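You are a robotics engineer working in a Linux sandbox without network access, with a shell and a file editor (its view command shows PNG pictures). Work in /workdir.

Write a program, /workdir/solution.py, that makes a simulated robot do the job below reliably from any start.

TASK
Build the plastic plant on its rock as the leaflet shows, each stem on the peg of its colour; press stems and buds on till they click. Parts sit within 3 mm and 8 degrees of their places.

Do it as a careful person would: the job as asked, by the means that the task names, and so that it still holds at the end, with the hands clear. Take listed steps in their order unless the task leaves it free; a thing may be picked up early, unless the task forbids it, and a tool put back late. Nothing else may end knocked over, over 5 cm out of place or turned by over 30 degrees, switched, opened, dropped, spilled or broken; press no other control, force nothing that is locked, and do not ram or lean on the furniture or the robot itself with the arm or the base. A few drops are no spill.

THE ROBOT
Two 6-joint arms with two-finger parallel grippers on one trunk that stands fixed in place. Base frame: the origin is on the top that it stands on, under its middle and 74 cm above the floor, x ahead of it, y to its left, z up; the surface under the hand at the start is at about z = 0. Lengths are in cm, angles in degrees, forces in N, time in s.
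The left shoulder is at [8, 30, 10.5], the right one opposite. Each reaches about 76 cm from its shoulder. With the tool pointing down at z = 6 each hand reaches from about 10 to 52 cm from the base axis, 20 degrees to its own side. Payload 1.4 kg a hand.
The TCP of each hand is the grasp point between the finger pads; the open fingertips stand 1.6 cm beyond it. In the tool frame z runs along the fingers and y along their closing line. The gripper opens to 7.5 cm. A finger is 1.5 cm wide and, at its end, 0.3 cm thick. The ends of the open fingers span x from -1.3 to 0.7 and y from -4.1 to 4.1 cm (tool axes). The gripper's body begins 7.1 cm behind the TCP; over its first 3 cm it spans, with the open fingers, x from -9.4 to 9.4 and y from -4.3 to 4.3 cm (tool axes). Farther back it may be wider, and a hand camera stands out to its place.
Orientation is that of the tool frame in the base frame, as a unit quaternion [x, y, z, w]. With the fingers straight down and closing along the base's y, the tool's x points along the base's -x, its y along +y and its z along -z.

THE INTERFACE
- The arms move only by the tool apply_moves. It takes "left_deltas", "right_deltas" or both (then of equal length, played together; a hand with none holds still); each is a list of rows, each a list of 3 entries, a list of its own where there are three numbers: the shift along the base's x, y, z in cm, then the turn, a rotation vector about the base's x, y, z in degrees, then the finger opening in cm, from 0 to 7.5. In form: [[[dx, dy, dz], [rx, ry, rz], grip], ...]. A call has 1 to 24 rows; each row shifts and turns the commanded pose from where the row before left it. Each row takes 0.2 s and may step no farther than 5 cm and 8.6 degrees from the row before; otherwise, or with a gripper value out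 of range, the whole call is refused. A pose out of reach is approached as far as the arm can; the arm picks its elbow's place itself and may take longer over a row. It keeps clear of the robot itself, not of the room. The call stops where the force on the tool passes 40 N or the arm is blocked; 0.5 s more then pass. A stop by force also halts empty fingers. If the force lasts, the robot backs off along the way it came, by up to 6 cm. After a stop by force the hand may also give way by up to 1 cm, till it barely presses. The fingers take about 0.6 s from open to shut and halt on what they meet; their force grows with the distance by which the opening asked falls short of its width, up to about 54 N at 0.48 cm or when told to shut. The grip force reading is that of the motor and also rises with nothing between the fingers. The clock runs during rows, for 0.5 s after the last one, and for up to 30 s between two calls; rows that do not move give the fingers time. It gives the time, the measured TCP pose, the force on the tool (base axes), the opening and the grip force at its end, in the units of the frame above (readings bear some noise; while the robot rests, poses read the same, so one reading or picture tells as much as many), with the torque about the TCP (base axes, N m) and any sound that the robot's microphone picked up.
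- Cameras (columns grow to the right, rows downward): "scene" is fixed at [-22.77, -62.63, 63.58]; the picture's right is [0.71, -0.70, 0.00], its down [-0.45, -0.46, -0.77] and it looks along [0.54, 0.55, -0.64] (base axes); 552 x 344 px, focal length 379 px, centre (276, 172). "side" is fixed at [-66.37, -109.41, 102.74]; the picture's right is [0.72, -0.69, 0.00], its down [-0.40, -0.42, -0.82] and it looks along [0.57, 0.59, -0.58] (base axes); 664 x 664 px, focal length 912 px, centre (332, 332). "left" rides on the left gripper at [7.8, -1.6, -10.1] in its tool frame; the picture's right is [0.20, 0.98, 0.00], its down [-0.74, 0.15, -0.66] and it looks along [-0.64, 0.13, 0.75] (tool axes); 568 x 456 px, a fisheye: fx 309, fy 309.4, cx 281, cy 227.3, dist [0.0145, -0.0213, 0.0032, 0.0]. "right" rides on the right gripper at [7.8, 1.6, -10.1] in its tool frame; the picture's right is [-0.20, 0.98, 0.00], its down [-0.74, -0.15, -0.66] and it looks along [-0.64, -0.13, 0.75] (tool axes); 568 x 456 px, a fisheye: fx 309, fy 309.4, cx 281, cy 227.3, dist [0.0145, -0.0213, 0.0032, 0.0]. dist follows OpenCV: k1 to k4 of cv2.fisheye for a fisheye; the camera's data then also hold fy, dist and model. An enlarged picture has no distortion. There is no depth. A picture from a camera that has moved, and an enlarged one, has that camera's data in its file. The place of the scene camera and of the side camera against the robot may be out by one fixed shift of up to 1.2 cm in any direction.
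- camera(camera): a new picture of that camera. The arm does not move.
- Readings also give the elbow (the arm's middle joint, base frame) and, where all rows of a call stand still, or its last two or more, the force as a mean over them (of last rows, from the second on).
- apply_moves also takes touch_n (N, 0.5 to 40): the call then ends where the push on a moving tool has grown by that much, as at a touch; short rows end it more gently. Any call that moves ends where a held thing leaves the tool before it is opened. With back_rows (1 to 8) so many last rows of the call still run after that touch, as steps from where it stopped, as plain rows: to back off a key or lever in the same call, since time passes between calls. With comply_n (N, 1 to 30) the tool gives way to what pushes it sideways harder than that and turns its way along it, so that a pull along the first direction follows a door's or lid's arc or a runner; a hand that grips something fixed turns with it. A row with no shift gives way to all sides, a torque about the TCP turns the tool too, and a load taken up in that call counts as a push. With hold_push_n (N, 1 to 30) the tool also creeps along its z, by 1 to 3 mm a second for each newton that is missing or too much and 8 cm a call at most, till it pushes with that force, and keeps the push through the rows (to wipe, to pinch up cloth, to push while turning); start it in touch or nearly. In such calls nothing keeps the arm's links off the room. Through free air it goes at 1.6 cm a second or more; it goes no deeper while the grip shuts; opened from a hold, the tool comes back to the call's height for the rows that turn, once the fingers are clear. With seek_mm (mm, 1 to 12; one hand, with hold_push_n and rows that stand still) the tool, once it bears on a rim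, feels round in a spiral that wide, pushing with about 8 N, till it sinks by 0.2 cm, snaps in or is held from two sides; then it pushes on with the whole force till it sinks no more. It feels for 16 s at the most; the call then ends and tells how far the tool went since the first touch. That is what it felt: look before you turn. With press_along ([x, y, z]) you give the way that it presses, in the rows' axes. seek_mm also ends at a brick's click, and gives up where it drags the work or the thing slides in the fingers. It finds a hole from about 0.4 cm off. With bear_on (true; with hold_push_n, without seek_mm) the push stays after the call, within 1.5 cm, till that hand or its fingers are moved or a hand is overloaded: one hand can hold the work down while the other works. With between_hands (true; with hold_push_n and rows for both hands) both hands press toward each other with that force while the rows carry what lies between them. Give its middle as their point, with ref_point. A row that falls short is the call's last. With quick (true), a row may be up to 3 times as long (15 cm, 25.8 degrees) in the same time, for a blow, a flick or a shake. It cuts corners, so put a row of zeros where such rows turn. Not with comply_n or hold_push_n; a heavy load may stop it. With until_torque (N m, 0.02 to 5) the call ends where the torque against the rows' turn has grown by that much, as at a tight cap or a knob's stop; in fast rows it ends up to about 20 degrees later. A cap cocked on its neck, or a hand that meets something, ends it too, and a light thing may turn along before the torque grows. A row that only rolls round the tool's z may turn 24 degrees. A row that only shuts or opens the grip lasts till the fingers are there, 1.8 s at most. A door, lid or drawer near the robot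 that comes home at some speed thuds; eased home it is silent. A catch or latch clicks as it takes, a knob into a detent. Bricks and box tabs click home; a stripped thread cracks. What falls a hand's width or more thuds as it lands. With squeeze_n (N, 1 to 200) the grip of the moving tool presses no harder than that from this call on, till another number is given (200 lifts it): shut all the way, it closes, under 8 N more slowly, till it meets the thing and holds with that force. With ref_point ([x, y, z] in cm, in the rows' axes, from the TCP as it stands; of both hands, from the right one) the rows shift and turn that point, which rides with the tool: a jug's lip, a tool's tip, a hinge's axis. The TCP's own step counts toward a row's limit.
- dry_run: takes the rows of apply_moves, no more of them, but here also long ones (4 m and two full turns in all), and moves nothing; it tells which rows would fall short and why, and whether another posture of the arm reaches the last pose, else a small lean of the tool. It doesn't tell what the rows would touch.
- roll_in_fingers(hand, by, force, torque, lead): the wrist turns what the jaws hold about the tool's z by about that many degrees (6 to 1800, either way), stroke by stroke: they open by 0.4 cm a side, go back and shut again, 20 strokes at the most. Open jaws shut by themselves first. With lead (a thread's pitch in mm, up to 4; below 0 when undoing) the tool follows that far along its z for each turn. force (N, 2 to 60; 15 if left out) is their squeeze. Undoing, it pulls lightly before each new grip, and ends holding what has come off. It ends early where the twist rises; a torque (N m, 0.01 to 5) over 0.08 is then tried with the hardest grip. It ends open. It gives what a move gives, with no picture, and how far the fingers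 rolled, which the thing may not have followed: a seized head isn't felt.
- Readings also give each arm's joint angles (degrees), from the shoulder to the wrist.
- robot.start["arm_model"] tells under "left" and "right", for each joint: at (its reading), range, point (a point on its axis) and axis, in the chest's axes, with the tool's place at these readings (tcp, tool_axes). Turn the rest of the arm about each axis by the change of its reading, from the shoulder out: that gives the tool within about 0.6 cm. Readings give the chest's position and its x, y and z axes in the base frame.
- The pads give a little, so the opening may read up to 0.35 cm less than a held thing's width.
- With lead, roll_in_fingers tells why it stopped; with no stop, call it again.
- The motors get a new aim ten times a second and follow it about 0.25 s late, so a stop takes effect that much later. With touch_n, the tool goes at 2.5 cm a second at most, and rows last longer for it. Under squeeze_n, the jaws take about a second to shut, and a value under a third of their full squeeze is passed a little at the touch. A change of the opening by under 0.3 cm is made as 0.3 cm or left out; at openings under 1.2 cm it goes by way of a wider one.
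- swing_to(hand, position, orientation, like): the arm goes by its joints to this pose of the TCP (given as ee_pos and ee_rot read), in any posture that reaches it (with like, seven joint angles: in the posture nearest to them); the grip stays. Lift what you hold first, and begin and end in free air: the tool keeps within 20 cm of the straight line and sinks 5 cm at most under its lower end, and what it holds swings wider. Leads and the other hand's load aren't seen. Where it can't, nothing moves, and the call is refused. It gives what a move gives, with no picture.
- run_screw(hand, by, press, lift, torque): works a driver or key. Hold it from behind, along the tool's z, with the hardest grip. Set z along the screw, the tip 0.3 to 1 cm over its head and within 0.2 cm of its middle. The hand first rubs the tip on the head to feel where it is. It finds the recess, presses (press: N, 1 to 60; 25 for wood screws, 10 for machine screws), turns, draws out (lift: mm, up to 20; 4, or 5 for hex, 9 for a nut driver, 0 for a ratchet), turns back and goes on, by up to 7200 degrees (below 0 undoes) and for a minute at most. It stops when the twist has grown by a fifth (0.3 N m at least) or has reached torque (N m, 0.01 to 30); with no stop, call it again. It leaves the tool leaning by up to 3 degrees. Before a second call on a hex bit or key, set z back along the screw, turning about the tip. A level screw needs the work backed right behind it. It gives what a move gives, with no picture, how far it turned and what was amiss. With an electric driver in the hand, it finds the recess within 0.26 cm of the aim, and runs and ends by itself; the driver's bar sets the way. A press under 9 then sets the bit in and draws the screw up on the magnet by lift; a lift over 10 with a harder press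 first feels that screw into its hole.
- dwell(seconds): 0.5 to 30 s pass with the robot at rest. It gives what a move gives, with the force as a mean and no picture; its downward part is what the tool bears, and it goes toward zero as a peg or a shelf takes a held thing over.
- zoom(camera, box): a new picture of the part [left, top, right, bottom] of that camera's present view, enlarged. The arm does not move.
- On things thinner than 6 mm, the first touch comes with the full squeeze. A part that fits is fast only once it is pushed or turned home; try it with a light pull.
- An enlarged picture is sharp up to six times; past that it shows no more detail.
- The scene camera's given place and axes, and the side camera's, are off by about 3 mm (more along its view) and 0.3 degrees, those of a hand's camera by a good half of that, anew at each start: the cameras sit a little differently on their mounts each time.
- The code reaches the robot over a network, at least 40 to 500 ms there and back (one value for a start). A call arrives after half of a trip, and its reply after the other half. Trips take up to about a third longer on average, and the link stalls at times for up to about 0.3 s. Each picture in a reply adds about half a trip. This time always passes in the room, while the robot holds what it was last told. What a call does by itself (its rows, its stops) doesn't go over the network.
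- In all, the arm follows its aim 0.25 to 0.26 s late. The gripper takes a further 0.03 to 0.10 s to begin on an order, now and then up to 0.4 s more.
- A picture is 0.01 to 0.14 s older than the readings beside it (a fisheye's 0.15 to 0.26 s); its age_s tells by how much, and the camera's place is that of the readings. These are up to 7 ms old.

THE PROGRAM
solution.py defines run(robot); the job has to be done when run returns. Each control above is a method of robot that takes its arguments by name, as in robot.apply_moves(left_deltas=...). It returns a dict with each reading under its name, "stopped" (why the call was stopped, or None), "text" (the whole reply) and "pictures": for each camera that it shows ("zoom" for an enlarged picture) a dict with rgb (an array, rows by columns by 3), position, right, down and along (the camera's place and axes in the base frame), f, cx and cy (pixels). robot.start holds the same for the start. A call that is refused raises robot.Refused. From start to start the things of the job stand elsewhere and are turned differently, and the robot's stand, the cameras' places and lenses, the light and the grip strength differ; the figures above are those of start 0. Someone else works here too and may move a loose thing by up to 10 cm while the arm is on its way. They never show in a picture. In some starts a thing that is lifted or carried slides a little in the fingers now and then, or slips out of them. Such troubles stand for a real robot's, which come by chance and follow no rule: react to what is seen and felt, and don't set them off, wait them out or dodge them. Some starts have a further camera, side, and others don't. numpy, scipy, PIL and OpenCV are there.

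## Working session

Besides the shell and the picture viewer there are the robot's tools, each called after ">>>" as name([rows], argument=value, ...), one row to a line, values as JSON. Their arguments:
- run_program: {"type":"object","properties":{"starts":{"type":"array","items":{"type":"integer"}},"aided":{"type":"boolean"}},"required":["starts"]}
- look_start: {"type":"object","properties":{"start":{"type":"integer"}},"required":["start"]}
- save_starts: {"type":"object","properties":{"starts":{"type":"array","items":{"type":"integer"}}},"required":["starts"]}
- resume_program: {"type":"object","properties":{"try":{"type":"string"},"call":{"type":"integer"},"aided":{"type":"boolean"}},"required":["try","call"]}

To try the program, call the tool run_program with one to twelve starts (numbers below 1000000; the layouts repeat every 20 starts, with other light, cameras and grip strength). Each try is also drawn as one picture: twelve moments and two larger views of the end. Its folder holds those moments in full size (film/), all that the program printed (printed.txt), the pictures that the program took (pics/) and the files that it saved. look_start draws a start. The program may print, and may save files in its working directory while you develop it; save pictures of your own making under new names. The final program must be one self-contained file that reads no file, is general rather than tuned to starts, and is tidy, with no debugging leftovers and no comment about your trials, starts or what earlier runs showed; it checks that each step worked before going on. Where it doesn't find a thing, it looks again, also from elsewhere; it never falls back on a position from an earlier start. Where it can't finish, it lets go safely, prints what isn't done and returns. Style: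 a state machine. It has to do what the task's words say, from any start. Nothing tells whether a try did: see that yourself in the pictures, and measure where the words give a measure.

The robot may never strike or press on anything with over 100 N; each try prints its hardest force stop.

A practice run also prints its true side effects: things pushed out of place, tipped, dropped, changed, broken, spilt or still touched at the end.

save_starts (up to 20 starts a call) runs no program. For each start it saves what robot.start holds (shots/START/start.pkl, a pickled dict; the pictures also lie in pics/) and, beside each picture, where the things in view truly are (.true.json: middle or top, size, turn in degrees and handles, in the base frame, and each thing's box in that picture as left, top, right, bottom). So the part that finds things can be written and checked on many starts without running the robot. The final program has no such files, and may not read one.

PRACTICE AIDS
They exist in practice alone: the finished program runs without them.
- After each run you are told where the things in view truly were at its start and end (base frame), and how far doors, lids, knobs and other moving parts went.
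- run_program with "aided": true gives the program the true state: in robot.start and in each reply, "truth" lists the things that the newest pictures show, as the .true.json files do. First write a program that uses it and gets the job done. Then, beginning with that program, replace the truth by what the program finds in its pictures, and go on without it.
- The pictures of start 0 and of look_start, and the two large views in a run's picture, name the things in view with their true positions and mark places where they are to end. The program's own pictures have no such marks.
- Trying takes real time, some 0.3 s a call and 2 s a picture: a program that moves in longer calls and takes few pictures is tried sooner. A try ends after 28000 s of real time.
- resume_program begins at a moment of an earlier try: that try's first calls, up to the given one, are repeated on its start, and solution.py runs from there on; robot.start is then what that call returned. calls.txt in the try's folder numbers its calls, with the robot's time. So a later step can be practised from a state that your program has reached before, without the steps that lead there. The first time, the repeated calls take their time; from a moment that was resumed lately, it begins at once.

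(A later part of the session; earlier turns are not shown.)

>>> run_program(starts=[110,111,112,113,114,115])

```text
start 110: the program ran to its end; ended at 2989 s after 1461 calls; force stops 0; side effects: none; picture: runs/047_start110/film.png
truly, at the start (base frame, cm): cast rock base middle [33.0, 2.0, 1.4], turned -90.0 degrees; broad green leaf ring middle [45.0, 18.8, 1.3], turned 90.0 degrees; feathery teal leaf ring middle [45.0, 26.7, 1.3], turned 113.0 degrees; feathery teal leaf ring middle [36.0, 26.7, 1.3], turned 136.0 degrees; red leaf ring middle [33.7, -22.7, 1.3], turned 159.0 degrees; small yellow leaf ring middle [33.8, -30.7, 1.3], turned -178.0 degrees; broad green leaf ring middle [36.0, 34.6, 1.3], turned 101.0 degrees; broad green leaf ring middle [36.0, 18.8, 1.3], turned 124.0 degrees; feathery teal leaf ring middle [27.0, 34.6, 1.3], turned 147.0 degrees; feathery teal leaf ring middle [27.0, 26.7, 1.3], turned 170.0 degrees; red leaf ring middle [16.4, -37.0, 0.9], turned -12.0 degrees; small yellow leaf ring middle [33.8, -14.7, 1.3], turned -144.0 degrees; broad green leaf ring middle [27.0, 18.8, 1.3], turned 112.0 degrees; red leaf ring middle [26.6, -14.6, 1.3], turned 135.0 degrees; small yellow leaf ring middle [26.7, -22.7, 1.3], turned 158.0 degrees; black plant stem middle [46.0, -30.7, 6.3], turned -90.0 degrees
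truly, at the end (base frame, cm): cast rock base middle [33.0, 2.0, 1.4], turned -90.0 degrees; broad green leaf ring middle [33.0, 2.0, 4.5], turned 90.0 degrees; feathery teal leaf ring middle [33.0, 9.1, 8.1], turned 20.0 degrees; feathery teal leaf ring middle [33.0, 9.0, 6.3], turned 115.0 degrees; red leaf ring middle [32.8, -5.0, 6.3], turned -172.0 degrees; small yellow leaf ring middle [33.0, -5.0, 8.1], turned -133.0 degrees; broad green leaf ring middle [33.0, -5.0, 4.5], turned 23.0 degrees; broad green leaf ring middle [33.0, 2.0, 6.3], turned -127.0 degrees; feathery teal leaf ring middle [33.0, 2.0, 8.1], turned 80.0 degrees; feathery teal leaf ring middle [33.0, 2.0, 9.9], turned 105.0 degrees; red leaf ring middle [33.1, 2.1, 11.7], turned 10.0 degrees; small yellow leaf ring middle [33.1, 2.0, 13.5], turned 83.0 degrees; broad green leaf ring middle [33.0, 9.0, 4.5], turned 89.0 degrees; red leaf ring middle [32.9, 9.1, 9.9], turned 139.0 degrees; small yellow leaf ring middle [33.0, 9.0, 11.7], turned -170.0 degrees; black plant stem middle [33.0, 9.0, 7.7], turned -34.0 degrees
carry: injected slip
carry: injected slip
carry: injected slip
carry: injected slip
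carry: injected slip
real time 3586 cpu 187

start 111: the program ran to its end; ended at 4367 s after 2255 calls; force stops 0; side effects: none; picture: runs/047_start111/film.png
truly, at the start (base frame, cm): cast rock base middle [33.0, 2.0, 1.4], turned -90.0 degrees; broad green leaf ring middle [45.0, 18.8, 1.3], turned 90.0 degrees; feathery teal leaf ring middle [45.0, 26.7, 1.3], turned 113.0 degrees; feathery teal leaf ring middle [36.0, 26.7, 1.3], turned 136.0 degrees; red leaf ring middle [33.7, -22.7, 1.3], turned 159.0 degrees; small yellow leaf ring middle [33.8, -30.7, 1.3], turned -178.0 degrees; broad green leaf ring middle [36.0, 34.6, 1.3], turned 101.0 degrees; broad green leaf ring middle [36.0, 18.8, 1.3], turned 124.0 degrees; feathery teal leaf ring middle [27.0, 34.6, 1.3], turned 147.0 degrees; feathery teal leaf ring middle [27.0, 26.7, 1.3], turned 170.0 degrees; red leaf ring middle [16.1, -38.4, 0.9], turned -49.0 degrees; small yellow leaf ring middle [33.8, -14.7, 1.3], turned -144.0 degrees; broad green leaf ring middle [27.0, 18.8, 1.3], turned 112.0 degrees; red leaf ring middle [26.6, -14.6, 1.3], turned 135.0 degrees; small yellow leaf ring middle [26.7, -22.7, 1.3], turned 158.0 degrees; black plant stem middle [46.0, -30.7, 6.3], turned -90.0 degrees
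truly, at the end (base frame, cm): cast rock base middle [33.0, 2.0, 1.4], turned -90.0 degrees; broad green leaf ring middle [33.0, 2.0, 6.3], turned 57.0 degrees; feathery teal leaf ring middle [32.9, 9.0, 8.1], turned 79.0 degrees; feathery teal leaf ring middle [33.0, 9.1, 6.3], turned 114.0 degrees; red leaf ring middle [32.9, -5.0, 6.3], turned -167.0 degrees; small yellow leaf ring middle [32.9, 9.0, 11.7], turned -124.0 degrees; broad green leaf ring middle [33.0, 8.9, 4.5], turned 30.0 degrees; broad green leaf ring middle [33.0, -4.9, 4.5], turned 90.0 degrees; feathery teal leaf ring middle [38.6, 5.6, 1.0], turned 34.0 degrees; feathery teal leaf ring middle [33.0, 2.0, 8.1], turned 80.0 degrees; red leaf ring middle [16.1, -38.4, 0.9], turned -49.0 degrees; small yellow leaf ring middle [32.9, -5.0, 8.1], turned -131.0 degrees; broad green leaf ring middle [33.0, 2.0, 4.5], turned -30.0 degrees; red leaf ring middle [32.8, 9.0, 9.9], turned 141.0 degrees; small yellow leaf ring middle [26.6, -22.8, 1.3], turned 158.0 degrees; black plant stem middle [33.0, 9.0, 7.7], turned -28.0 degrees
carry: injected slip
carry: injected slip
carry: injected slip
choose: no teal ring is in sight
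choose: no teal ring is in sight
not done at the brown peg: teal ring, red ring, yellow ring, pink bud
real time 4582 cpu 281

start 112: the program ran to its end; ended at 7067 s after 3158 calls; force stops 0; side effects: none; picture: runs/047_start112/film.png
truly, at the start (base frame, cm): cast rock base middle [33.0, 2.0, 1.4], turned -90.0 degrees; broad green leaf ring middle [45.0, 18.8, 1.3], turned 90.0 degrees; feathery teal leaf ring middle [45.0, 26.7, 1.3], turned 113.0 degrees; feathery teal leaf ring middle [36.0, 26.7, 1.3], turned 136.0 degrees; red leaf ring middle [33.7, -22.7, 1.3], turned 159.0 degrees; small yellow leaf ring middle [33.8, -30.7, 1.3], turned -178.0 degrees; broad green leaf ring middle [36.0, 34.6, 1.3], turned 101.0 degrees; broad green leaf ring middle [36.0, 18.8, 1.3], turned 124.0 degrees; feathery teal leaf ring middle [27.0, 34.6, 1.3], turned 147.0 degrees; feathery teal leaf ring middle [27.0, 26.7, 1.3], turned 170.0 degrees; red leaf ring middle [23.5, -39.4, 0.9], turned 69.0 degrees; small yellow leaf ring middle [33.8, -14.7, 1.3], turned -144.0 degrees; broad green leaf ring middle [27.0, 18.8, 1.3], turned 112.0 degrees; red leaf ring middle [26.6, -14.6, 1.3], turned 135.0 degrees; small yellow leaf ring middle [26.7, -22.7, 1.3], turned 158.0 degrees; black plant stem middle [46.0, -30.7, 6.3], turned -90.0 degrees
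truly, at the end (base frame, cm): cast rock base middle [33.0, 2.1, 1.4], turned -90.0 degrees; broad green leaf ring middle [33.0, 2.1, 4.5], turned 121.0 degrees; feathery teal leaf ring middle [33.0, 2.0, 8.1], turned 102.0 degrees; feathery teal leaf ring middle [33.1, 9.1, 6.3], turned 115.0 degrees; red leaf ring middle [32.8, -5.0, 6.3], turned -171.0 degrees; small yellow leaf ring middle [32.9, -5.0, 8.1], turned -132.0 degrees; broad green leaf ring middle [35.4, 6.0, 2.7], turned 70.0 degrees; broad green leaf ring middle [32.9, -5.0, 4.5], turned 65.0 degrees; feathery teal leaf ring middle [33.1, 9.1, 8.1], turned 78.0 degrees; feathery teal leaf ring middle [33.0, 2.1, 6.3], turned 78.0 degrees; red leaf ring middle [32.9, 2.1, 9.9], turned 168.0 degrees; small yellow leaf ring middle [35.4, -3.1, 3.7], turned 13.0 degrees; broad green leaf ring middle [33.1, 9.0, 4.5], turned 71.0 degrees; red leaf ring middle [33.0, 9.2, 9.9], turned 138.0 degrees; small yellow leaf ring middle [33.1, 9.1, 11.7], turned -171.0 degrees; black plant stem middle [33.1, 9.1, 7.7], turned -30.0 degrees
grasp: the fingers did not close on the part
carry: injected slip
grasp: the part is not seen in the fingers
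hold_out: the part is not seen in the fingers
take_over: the arm was stopped: stopped in row 3 (right hand): the held thing left the tool; the commanded pose is now the measured one
not done at the brown peg: yellow ring, pink bud
not done at the black peg: the green ring is turned wrongly
not done at the brown peg: the teal ring is turned wrongly
not done at the white peg: the green ring is turned wrongly
real time 7069 cpu 378

start 113: the program ran to its end; ended at 4526 s after 2233 calls; force stops 0; side effects: none; picture: runs/047_start113/film.png
truly, at the start (base frame, cm): cast rock base middle [33.0, -8.0, 1.4], turned -90.0 degrees; broad green leaf ring middle [45.0, 8.8, 1.3], turned 90.0 degrees; feathery teal leaf ring middle [45.0, 16.7, 1.3], turned 113.0 degrees; feathery teal leaf ring middle [36.0, 16.7, 1.3], turned 136.0 degrees; red leaf ring middle [33.7, -32.7, 1.3], turned 159.0 degrees; small yellow leaf ring middle [33.8, -40.7, 1.3], turned -178.0 degrees; broad green leaf ring middle [36.0, 24.6, 1.3], turned 101.0 degrees; broad green leaf ring middle [36.0, 8.8, 1.3], turned 124.0 degrees; feathery teal leaf ring middle [27.0, 24.6, 1.3], turned 147.0 degrees; feathery teal leaf ring middle [27.0, 16.7, 1.3], turned 170.0 degrees; red leaf ring middle [13.9, -44.4, 0.9], turned -155.0 degrees; small yellow leaf ring middle [33.8, -24.7, 1.3], turned -144.0 degrees; broad green leaf ring middle [27.0, 8.8, 1.3], turned 112.0 degrees; red leaf ring middle [26.6, -24.6, 1.3], turned 135.0 degrees; small yellow leaf ring middle [26.7, -32.7, 1.3], turned 158.0 degrees; black plant stem middle [46.0, -40.7, 6.3], turned -90.0 degrees
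truly, at the end (base frame, cm): cast rock base middle [33.0, -8.0, 1.4], turned -90.0 degrees; broad green leaf ring middle [33.0, -8.0, 6.3], turned 55.0 degrees; feathery teal leaf ring middle [33.0, -1.0, 8.1], turned 18.0 degrees; feathery teal leaf ring middle [33.0, -1.0, 6.3], turned 114.0 degrees; red leaf ring middle [32.8, -15.0, 6.3], turned -169.0 degrees; small yellow leaf ring middle [32.9, -15.0, 8.1], turned -131.0 degrees; broad green leaf ring middle [33.0, -8.0, 4.5], turned 29.0 degrees; broad green leaf ring middle [33.0, -1.0, 4.5], turned 90.0 degrees; feathery teal leaf ring middle [33.0, -8.0, 9.9], turned 47.0 degrees; feathery teal leaf ring middle [33.0, -8.0, 8.1], turned 142.0 degrees; red leaf ring middle [33.1, -1.1, 9.9], turned -16.0 degrees; small yellow leaf ring middle [33.0, -1.0, 11.7], turned -125.0 degrees; broad green leaf ring middle [33.0, -15.0, 4.5], turned 86.0 degrees; red leaf ring middle [31.2, -10.7, 3.1], turned -62.0 degrees; small yellow leaf ring middle [26.7, -33.0, 1.3], turned 157.0 degrees; black plant stem middle [33.0, -1.0, 7.7], turned -29.0 degrees
carry: injected slip
carry: injected slip
carry: injected slip
choose: no red ring is in sight
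choose: no red ring is in sight
not done at the brown peg: red ring, yellow ring, pink bud
not done at the white peg: the green ring is turned wrongly
real time 4831 cpu 232

start 114: the program ran to its end; ended at 3724 s after 1757 calls; force stops 0; side effects: none; picture: runs/047_start114/film.png
truly, at the start (base frame, cm): cast rock base middle [33.4, 1.9, 1.4], turned -90.0 degrees; broad green leaf ring middle [45.3, 18.8, 1.3], turned 90.0 degrees; feathery teal leaf ring middle [45.3, 26.7, 1.3], turned 113.0 degrees; feathery teal leaf ring middle [36.3, 26.6, 1.3], turned 136.0 degrees; red leaf ring middle [34.2, -22.7, 1.3], turned 159.0 degrees; small yellow leaf ring middle [34.4, -30.8, 1.3], turned -178.0 degrees; broad green leaf ring middle [36.2, 34.5, 1.3], turned 101.0 degrees; broad green leaf ring middle [36.3, 18.7, 1.3], turned 124.0 degrees; feathery teal leaf ring middle [27.2, 34.5, 1.3], turned 147.0 degrees; feathery teal leaf ring middle [27.3, 26.6, 1.3], turned 170.0 degrees; red leaf ring middle [27.1, -30.8, 1.3], turned -167.0 degrees; small yellow leaf ring middle [34.3, -14.8, 1.3], turned -144.0 degrees; broad green leaf ring middle [27.3, 18.7, 1.3], turned 112.0 degrees; red leaf ring middle [27.1, -14.7, 1.3], turned 135.0 degrees; small yellow leaf ring middle [27.2, -22.8, 1.3], turned 158.0 degrees; black plant stem middle [46.6, -30.7, 6.3], turned -90.0 degrees
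truly, at the end (base frame, cm): cast rock base middle [33.4, 2.0, 1.4], turned -90.0 degrees; broad green leaf ring middle [33.4, 1.9, 7.5], turned 36.0 degrees; feathery teal leaf ring middle [33.3, 9.0, 8.1], turned 81.0 degrees; feathery teal leaf ring middle [33.4, 9.0, 6.3], turned 113.0 degrees; red leaf ring middle [33.4, 1.8, 12.9], turned -102.0 degrees; small yellow leaf ring middle [33.3, 9.0, 11.7], turned -126.0 degrees; broad green leaf ring middle [33.4, -5.1, 4.5], turned 31.0 degrees; broad green leaf ring middle [33.4, 8.9, 4.5], turned 95.0 degrees; feathery teal leaf ring middle [33.4, 1.9, 11.1], turned 99.0 degrees; feathery teal leaf ring middle [33.4, 2.0, 9.3], turned 135.0 degrees; red leaf ring middle [33.4, 8.8, 9.9], turned -67.0 degrees; small yellow leaf ring middle [33.4, -5.1, 8.1], turned -128.0 degrees; broad green leaf ring middle [32.3, 2.7, 4.5], turned -119.0 degrees; red leaf ring middle [33.4, -5.0, 6.3], turned 142.0 degrees; small yellow leaf ring middle [26.8, -23.0, 1.3], turned 157.0 degrees; black plant stem middle [33.4, 9.0, 7.7], turned -34.0 degrees
carry: injected slip
choose: no green ring is in sight
carry: injected slip
carry: injected slip
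carry: injected slip
not done at the brown peg: yellow ring, pink bud
not done at the brown peg: the green ring is turned wrongly
real time 4164 cpu 244

start 115: the program ran to its end; ended at 4278 s after 2240 calls; force stops 0; side effects: none; picture: runs/047_start115/film.png
truly, at the start (base frame, cm): cast rock base middle [33.0, 7.0, 1.4], turned -90.0 degrees; broad green leaf ring middle [45.0, 23.8, 1.3], turned 90.0 degrees; feathery teal leaf ring middle [45.0, 31.7, 1.3], turned 113.0 degrees; feathery teal leaf ring middle [36.0, 31.7, 1.3], turned 136.0 degrees; red leaf ring middle [33.7, -17.7, 1.3], turned 159.0 degrees; small yellow leaf ring middle [33.8, -25.7, 1.3], turned -178.0 degrees; broad green leaf ring middle [36.0, 39.6, 1.3], turned 101.0 degrees; broad green leaf ring middle [36.0, 23.8, 1.3], turned 124.0 degrees; feathery teal leaf ring middle [27.0, 39.6, 1.3], turned 147.0 degrees; feathery teal leaf ring middle [27.0, 31.7, 1.3], turned 170.0 degrees; red leaf ring middle [26.6, -25.7, 1.3], turned -167.0 degrees; small yellow leaf ring middle [33.8, -9.7, 1.3], turned -144.0 degrees; broad green leaf ring middle [27.0, 23.8, 1.3], turned 112.0 degrees; red leaf ring middle [26.6, -9.6, 1.3], turned 135.0 degrees; small yellow leaf ring middle [26.7, -17.7, 1.3], turned 158.0 degrees; black plant stem middle [46.0, -25.7, 6.3], turned -90.0 degrees
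truly, at the end (base frame, cm): cast rock base middle [33.0, 7.0, 1.4], turned -90.0 degrees; broad green leaf ring middle [32.9, 7.0, 4.5], turned 88.0 degrees; feathery teal leaf ring middle [33.0, 14.0, 8.1], turned 82.0 degrees; feathery teal leaf ring middle [33.0, 14.0, 6.3], turned 116.0 degrees; red leaf ring middle [32.9, 14.0, 9.9], turned -167.0 degrees; small yellow leaf ring middle [33.8, -25.4, 1.3], turned -177.0 degrees; broad green leaf ring middle [33.0, 0.0, 4.5], turned 30.0 degrees; broad green leaf ring middle [33.0, 7.1, 6.3], turned 174.0 degrees; feathery teal leaf ring middle [40.1, 14.1, 0.9], turned 5.0 degrees; feathery teal leaf ring middle [32.9, 7.0, 8.1], turned 79.0 degrees; red leaf ring middle [26.6, -25.6, 1.3], turned -166.0 degrees; small yellow leaf ring middle [32.9, 0.0, 8.1], turned -131.0 degrees; broad green leaf ring middle [33.0, 14.0, 4.5], turned 87.0 degrees; red leaf ring middle [32.9, 0.1, 6.3], turned 140.0 degrees; small yellow leaf ring middle [33.0, 14.0, 11.7], turned 57.0 degrees; black plant stem middle [33.0, 14.0, 7.7], turned -34.0 degrees
carry: injected slip
carry: injected slip
carry: injected slip
carry: injected slip
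choose: no teal ring is in sight
not done at the brown peg: teal ring, red ring, yellow ring, pink bud
real time 4471 cpu 287
```

```bash
cd /workdir; cp solution.py tmp/harness_047.py; cp tmp/final_046.py solution.py; cd dev; python3 dl.py 047 | cut -c1-1500
```

```text
110 
  bl<gr green [35 13 18 ] from tip [1 4 4 ]#90: c0.15/15#91 c0.04/-3#92 AL[27.1 18.5 0.4 ]22#118 c0.87/-0#129 CONF#129
  br<gr green [34 8 20 ] from tip [1 6 4 ]#143: c0.00/22#144 c0.00/-13#145 CONF#171 <spun -9>#171 AL[33.4 8.8 3.7]58#171 c0.74/1#172 TWIST#172 c0.92/-1#173 CONF#173
  bl<te teal [36 11 16 ] from tip [2 2 2 ]#202: c0.00/14#203 c0.00/-30#204 AL[45.1 25.8 0.4 ]22#228 c0.82/4#239 CONF#239 <spun -4>#239 AL[33.4 8.8 7.3]22#239 c0.82/0#240 TWIST#240 c0.81/5#241 c0.79/0#242 c0.81/-0#243 CONF#243
  wh<ye yellow [ 35 -12 13 ] from tip [ 1 -7 3 ]#303: c0.10/12#304 c0.12/14#305 AR[ 35.2 -30.6 0.4]22#316 c0.99/1#327 CONF#327
  br<ye yellow [38 -2 28 ] from tip [ 4 -3 13 ]#342: c0.13/1#343 c0.06/-21#344 AR[45.6 -8.1 0.4 ]30#354 c0.98/4#365 CONF#365
111 
  br<gr green [32 9 19 ] from tip [-1 7 3 ]#98: c0.16/-28#99 c0.11/26#100 AL[23.6 7.7 0.4 ]22#128 c0.96/-0#141 CONF#141
  bl<te teal [33 9 17 ] from tip [-0 0 3 ]#164: c0.00/15#165 c0.00/-25#166 AL[39.2 11.3 0.4 ]-15*#192 AL[36. 19.0 0.3 ]22#197 c0.86/-1#206 CONF#206
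  br<te teal [33 3 18 ] from tip [0 1 3 ]#209: c0.03/-7#210 c0.12/6#211 c0.02/14#242 c0.12/5#243 AL[26.2 27.1 0.4]22#246 c0.84/-1#255 CONF#255
  (br<te) <choose: no teal ring is in sight>#255 c0.00/9#285 c0.00/-10#286 <choose: no teal ring is in sight>#286 c0.00/10#316 c0.00/-10#317 <choose: no teal ring is in sight>#317 c0.00/10#347 c0.00/-22#348 <choose: no teal ring is in sight>#348 c0.00/9#378 c0.00/-14#379 <choose: no teal ring is in sight>#379 c0.00/9#409 c0.00/-10#410 <choose: no teal ring is in sight>#410 c0.00/9#440 c0.00/6#441 <choose: no teal ring is in sight>#441 c0.00/5#471 c0.00/10#472 <choose: no teal ring is in sight>#472 c0.00/9#502 c0.00/-22#503 <choose: no teal ring is in sight>#503 c0.00/10#533 c0.00/-22#534 <choose: no teal ring is in sight>#534 AR[ 33.7 -22.6 0.4 ]22#534 c0.95/2#545 CONF#545
  wh<ye yellow [34 -8 13 ] from tip [ 1 -3 3 ]#557: c0.11/13#558 c0.11/-1#559 AR[ 35.1 -14.6 0.4 ]22#568 c0.96/0#583 CONF#583
  wh<or orange [33 -8 14 ] from tip [ 1 -4 4 ]#597: c0.12/0#598 c0.16/0#599 AR[ 45.7 -26.9 1.0]-65*#606 AR[ 34.6 -24.2 1.4]58#608 c0.97/0#619 CONF#619 <no click>#619 AR[32.8 -4.8 9.1]22#619 c0.94/0#620 c0.97/0#622 CONF#622
112 
  (br<br) <grasp: the fingers did not close on the p>#65 AR[ 46.3 -14.7 0.4]22#92 c0.75/0#101 CONF#101
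  bl<gr green [35 14 15 ] from tip [2 5 1 ]#115: c0.00/-30#116 c0.07/-19#117 AL[25.8 19.8 0.4]22#143 c0.93/-0#156 CONF#156
  (br<gr) <grasp: the part is not seen in the finger>#167 HOLD_OUT#168 <hold_out: the part is not seen in the fin>#169 AL[26.8 18.9 2.2]-10#170 HOLD_OUT#172 TAKE_OVER#173 <take_over: the arm was stopped: stopped i>#174 c0.00/-11#175 c0.00/-26#176 c0.00/-12#211 c0.00/-26#212 CONF#214 <spun -12>#214 AL[33.2 2.1 3.7]61#214 c0.71/1#215 TWIST#215 c0.95/6#216 CONF#216 <spun -6>#216 AL[33.2 2.1 3.7]61#216 c0.68/-1#217 TWIST#217 c0.92/-0#218 CONF#218
  (br<gr) <spun 7>#220 AL[33.2 9.1 3.7]58#220 c0.62/-1#221 <grasp: the fingers did not close on the p>#221 c0.91/-8#222 CONF#222 <spun 8>#222 AR[33.2 9.1 3.7]58#222 c0.61/3#223 TWIST#223 c0.86/-23#224 CONF#224 <spun 23>#224 AR[33.2 9.1 3.7]58#224 c0.54/3#225 <grasp: the fingers did not close on the p>#225 c0.87/-26#226 CONF#226 <spun 26>#226 AL[33.2 9.1 3.7]58#226 c0.69/3#227 TWIST#227 c0.86/-17#228 CONF#228 <spun 17>#228 <choose: no green ring is in sight>#229 c0.93/1#264 CONF#264
  bl<te teal [36 11 15 ] from tip [3 2 2 ]#276: c0.00/2#277 c0.00/-24#278 AL[26.5 34.5 0.4]22#307 c0.83/-1#318 CONF#318
  bl<re red [33 14 17 ] from tip [-0 5 4 ]#357: c0.00/25#358 c0.09/-21#359 AL[33.3 17.4 0.4]30#381 c0.98/-1#392 CONF#392
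  wh<ye yellow [ 34 -11 13 ] from tip [ 1 -6 3 ]#412: c0.12/13#413 c0.11/17#414 AR[ 33.4 -30.5 0.4 ]22#433 c0.96/1#444 CONF#444
  bl<ye yellow [32 6 18 ] from tip [-1 -3 4 ]#447: c0.00/22#448 c0.00/9#449 AL[19.6 5.8 2.2]-10#461 HOLD_OUT#463 TAKE_OVER#464 <cannot go on as held>#466 AL[18.2 9. 0. ]22#466 c0.95/-1#477 CONF#477
  br<ye yellow [39 -3 26 ] from tip [ 6 -5 11 ]#483: c0.00/18#484 c0.05/-18#485 c0.00/6#515 c0.05/-18#516 CONF#518 <spun 5>#518 AL[33.2 2.1 10.9]22#518 c0.97/0#519 TWIST#519 c0.96/-0#520 c0.96/0#521 c0.96/-0#522 CONF#522
  (br<re) <choose: no yellow ring is in sight>#526 c0.07/19#555 c0.05/-18#556 <choose: no yellow ring is in sight>#556 c0.07/16#586 c0.06/-21#587 <choose: no yellow ring is in sight>#587 c0.07/16#616 c0.05/16#617 <choose: no yellow ring is in sight>#617 c0.07/16#646 c0.06/-22#647 <choose: no yellow ring is in sight>#647 c0.07/16#676 c0.05/-22#677 <choose: no yellow ring is in sight>#677 c0.07/17#706 c0.05/22#707 <choose: no yellow ring is in sight>#707 c0.07/16#736 c0.05/22#737 <choose: no yellow ring is in sight>#737 c0.07/16#766 c0.05/-22#767 <choose: no yellow ring is in sight>#767 c0.07/19#796 c0.05/-22#797 <choose: no yellow ring is in sight>#797 AR[ 39.7 -32.4 0.4 ]22#797 c0.89/0#808 CONF#808
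  bl<pu purple [34 6 18 ] from tip [ 1 -3 4 ]#811: c0.00/0#812 c0.18/0#813 AL[50.3 2.9 1.0]-11*#823 AL[51.5 0.7 0.3 ]62*#824 AL[45.2 20.6 0.6]78*#825 AL[36.3 17.5 1.1]58#827 c0.91/0#840 CONF#840 <no click>#840 AL[33.2 9.1 12.7]22#840 c0.88/0#841 c0.91/0#843 CONF#843
113 
  bl<te teal [37 3 16 ] from tip [4 4 2 ]#159: c0.00/-3#160 c0.00/28#161 AL[39.8 17.4 0.4 ]22#185 c0.83/-1#196 CONF#196
  bl<re red [33 -7 19 ] from tip [-0 -6 6 ]#230: c0.00/-26#231 c0.00/-18#232 AR[ 13.2 -44.8 0.4]22#253 c1.00/-1#264 CONF#264
  (br<re) <cannot go on as held>#269 AR[17.8 -9. 0. ]22#269
  br<re red [ 27 -13 20 ] from tip [-5 -5 5 ]#272: c0.00/10#273 c0.11/-0#274 c0.00/14#301 c0.11/-1#302 CONF#306 <spun 10>#306 AR[ 32.9 -14.9 5.5]22#306 c0.98/-1#307 TWIST#307 c0.95/0#308 c0.95/-0#309 c0.98/-0#310 CONF#310
  (wh<re) <choose: no red ring is in sight>#310 c0.00/2#338 c0.09/10#339 <choose: no red ring is in sight>#339 c0.00/-2#367 c0.09/10#368 <choose: no red ring is in sight>#368 c0.00/15#395 c0.09/-2#396 <choose: no red ring is in sight>#396 c0.00/15#425 c0.10/10#426 <choose: no red ring is in sight>#426 c0.00/-2#454 c0.10/10#455 <choose: no red ring is in sight>#455 c0.04/-2#483 c0.09/10#484 <choose: no red ring is in sight>#484 c0.36/-5#511 c0.10/10#512 <choose: no red ring is in sight>#512 c0.00/15#539 c0.10/9#540 <choose: no red ring is in sight>#540 c0.00/15#568 c0.09/10#569 <choose: no red ring is in sight>#569 AR[ 33.4 -41.5 0.4]22#569 c0.97/-0#580 CONF#580
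114 
  br<gr green [34 4 18 ] from tip [-0 2 3 ]#98: c0.66/15#99 c0.15/14#100 c0.67/15#133 c0.10/26#134 AL[46.2 19.0 0.4]22#136 c0.64/15#145 c0.20/13#146 c0.65/15#178 c0.19/1#179 CONF#179
  (br<gr) <choose: no green ring is in sight>#179 c0.00/-23#212 c0.81/-23#213 CONF#213 <spun 23>#213 AL[34.3 2.3 5.5]58#213 c0.76/-3#214 TWIST#214 c0.00/-20#215 c0.88/-19#216 CONF#216 <spun 19>#216 AL[34.3 2.3 5.5]58#216 c0.41/-14#217 CONF#217 <spun 19>#217 AR[34.3 2.3 5.5]58#217 c0.18/-5#218 CONF#218 <spun 19>#218 AL[34.3 2.3 5.5]58#218 c0.62/-2#219 TWIST#219 c0.00/-13#220 c0.90/-11#221 CONF#221 <spun 11>#221 AL[37.0 26.8 0.4]22#221 c0.80/1#230 CONF#230
  br<te teal [35 5 18 ] from tip [1 2 2 ]#251: c0.00/-28#252 c0.00/-2#253 CONF#277 <spun 12>#277 AL[34.2 9.3 7.3]22#277 c0.84/-2#278 TWIST#278 c0.80/9#279 c0.81/-0#280 c0.80/0#281 CONF#281
  wh<re red [35 -6 13 ] from tip [ 0 -1 3 ]#294: c0.06/12#295 c0.61/-1#296 CONF#316 <spun 5>#316 AR[34.5 -4.6 3.7]30#316 c0.90/-1#317 TWIST#317 c0.72/0#318 c0.75/0#319 c0.93/0#320 CONF#320
  bl<re red [33 8 17 ] from tip [-1 -1 3 ]#338: c0.00/-26#339 c0.00/2#340 AR[ 27.4 -30.3 0.4]30#358 c0.96/0#365 CONF#365
  (br<ye) <carry: the brown stem's tip is not in sig>#402 <align: the brown stem's tip is not in sig>#408 <carry: the brown stem's tip is not in sig>#410 <align: the brown stem's tip is not in sig>#416 <carry: the brown stem's tip is not in sig>#418" <align: the brown stem's tip is not in sig>#426 <carry: the brown stem's tip is not in sig>#428" <align: the brown stem's tip is not in sig>#436 AR[ 42.2 -32.0 0.4 ]22#436 c0.97/0#447 CONF#447
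  (bl<pu) <cannot go on as held>#449 AL[ 35.1 -14.3 0.4]22#449 c0.86/0#460 CONF#460
115 
  bl<gr green [35 20 16 ] from tip [3 6 2 ]#89: c0.00/-30#90 c0.00/15#91 AL[26.6 24.1 0.4]22#117 c0.93/-1#126 CONF#126
  br<gr green [37 14 16 ] from tip [4 6 1 ]#129: c0.21/27#130 c0.10/23#131 AL[44.5 24.2 0.4 ]22#154 c0.96/-2#167 CONF#167
  (br<gr) <cannot go on as held>#172 AL[17.8 9. 0. ]22#172 c0.95/-1#181 CONF#181
  br<te teal [32 10 22 ] from tip [-0 2 6 ]#202: c0.03/-6#203 c0.18/-19#204 CONF#224 <spun 10>#224 AL[32.7 14.5 7.3]22#224 c0.86/-1#225 TWIST#225 c0.64/5#226 c0.63/0#227 c0.83/-4#228 CONF#228
  br<te teal [36 12 18 ] from tip [3 4 3 ]#241: c0.00/20#242 c0.00/13#243 c0.00/24#271 c0.00/9#272 <choose: no teal ring is in sight>#276 c0.00/-19#304 c0.00/9#305 <choose: no teal ring is in sight>#305 c0.00/29#334 c0.00/5#335 <choose: no teal ring is in sight>#335 c0.00/-23#364" <choose: no teal ring is in sight>#365 c0.00/29#393 c0.00/-23#394 <choose: no teal ring is in sight>#394 c0.00/29#422 c0.00/9#423 <choose: no teal ring is in sight>#423 c0.00/-23#451 c0.00/1#452 <choose: no teal ring is in sight>#452 c0.00/-19#480 c0.00/9#481 <choose: no teal ring is in sight>#481 c0.00/29#509 c0.00/21#510 <choose: no teal ring is in sight>#510 AR[26.5 -9.3 0.4 ]22#510 c0.96/0#519 CONF#519
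  bl<ye yellow [36 12 19 ] from tip [ 4 -2 6 ]#541: c0.15/-9#542 c0.00/-22#543 AL[49.2 9.5 2.2]-30#552 HOLD_OUT#554 TAKE_OVER#555 <cannot go on as held>#557 AL[33.5 -9.2 0.3]22#557 c0.96/-1#568 CONF#568
```

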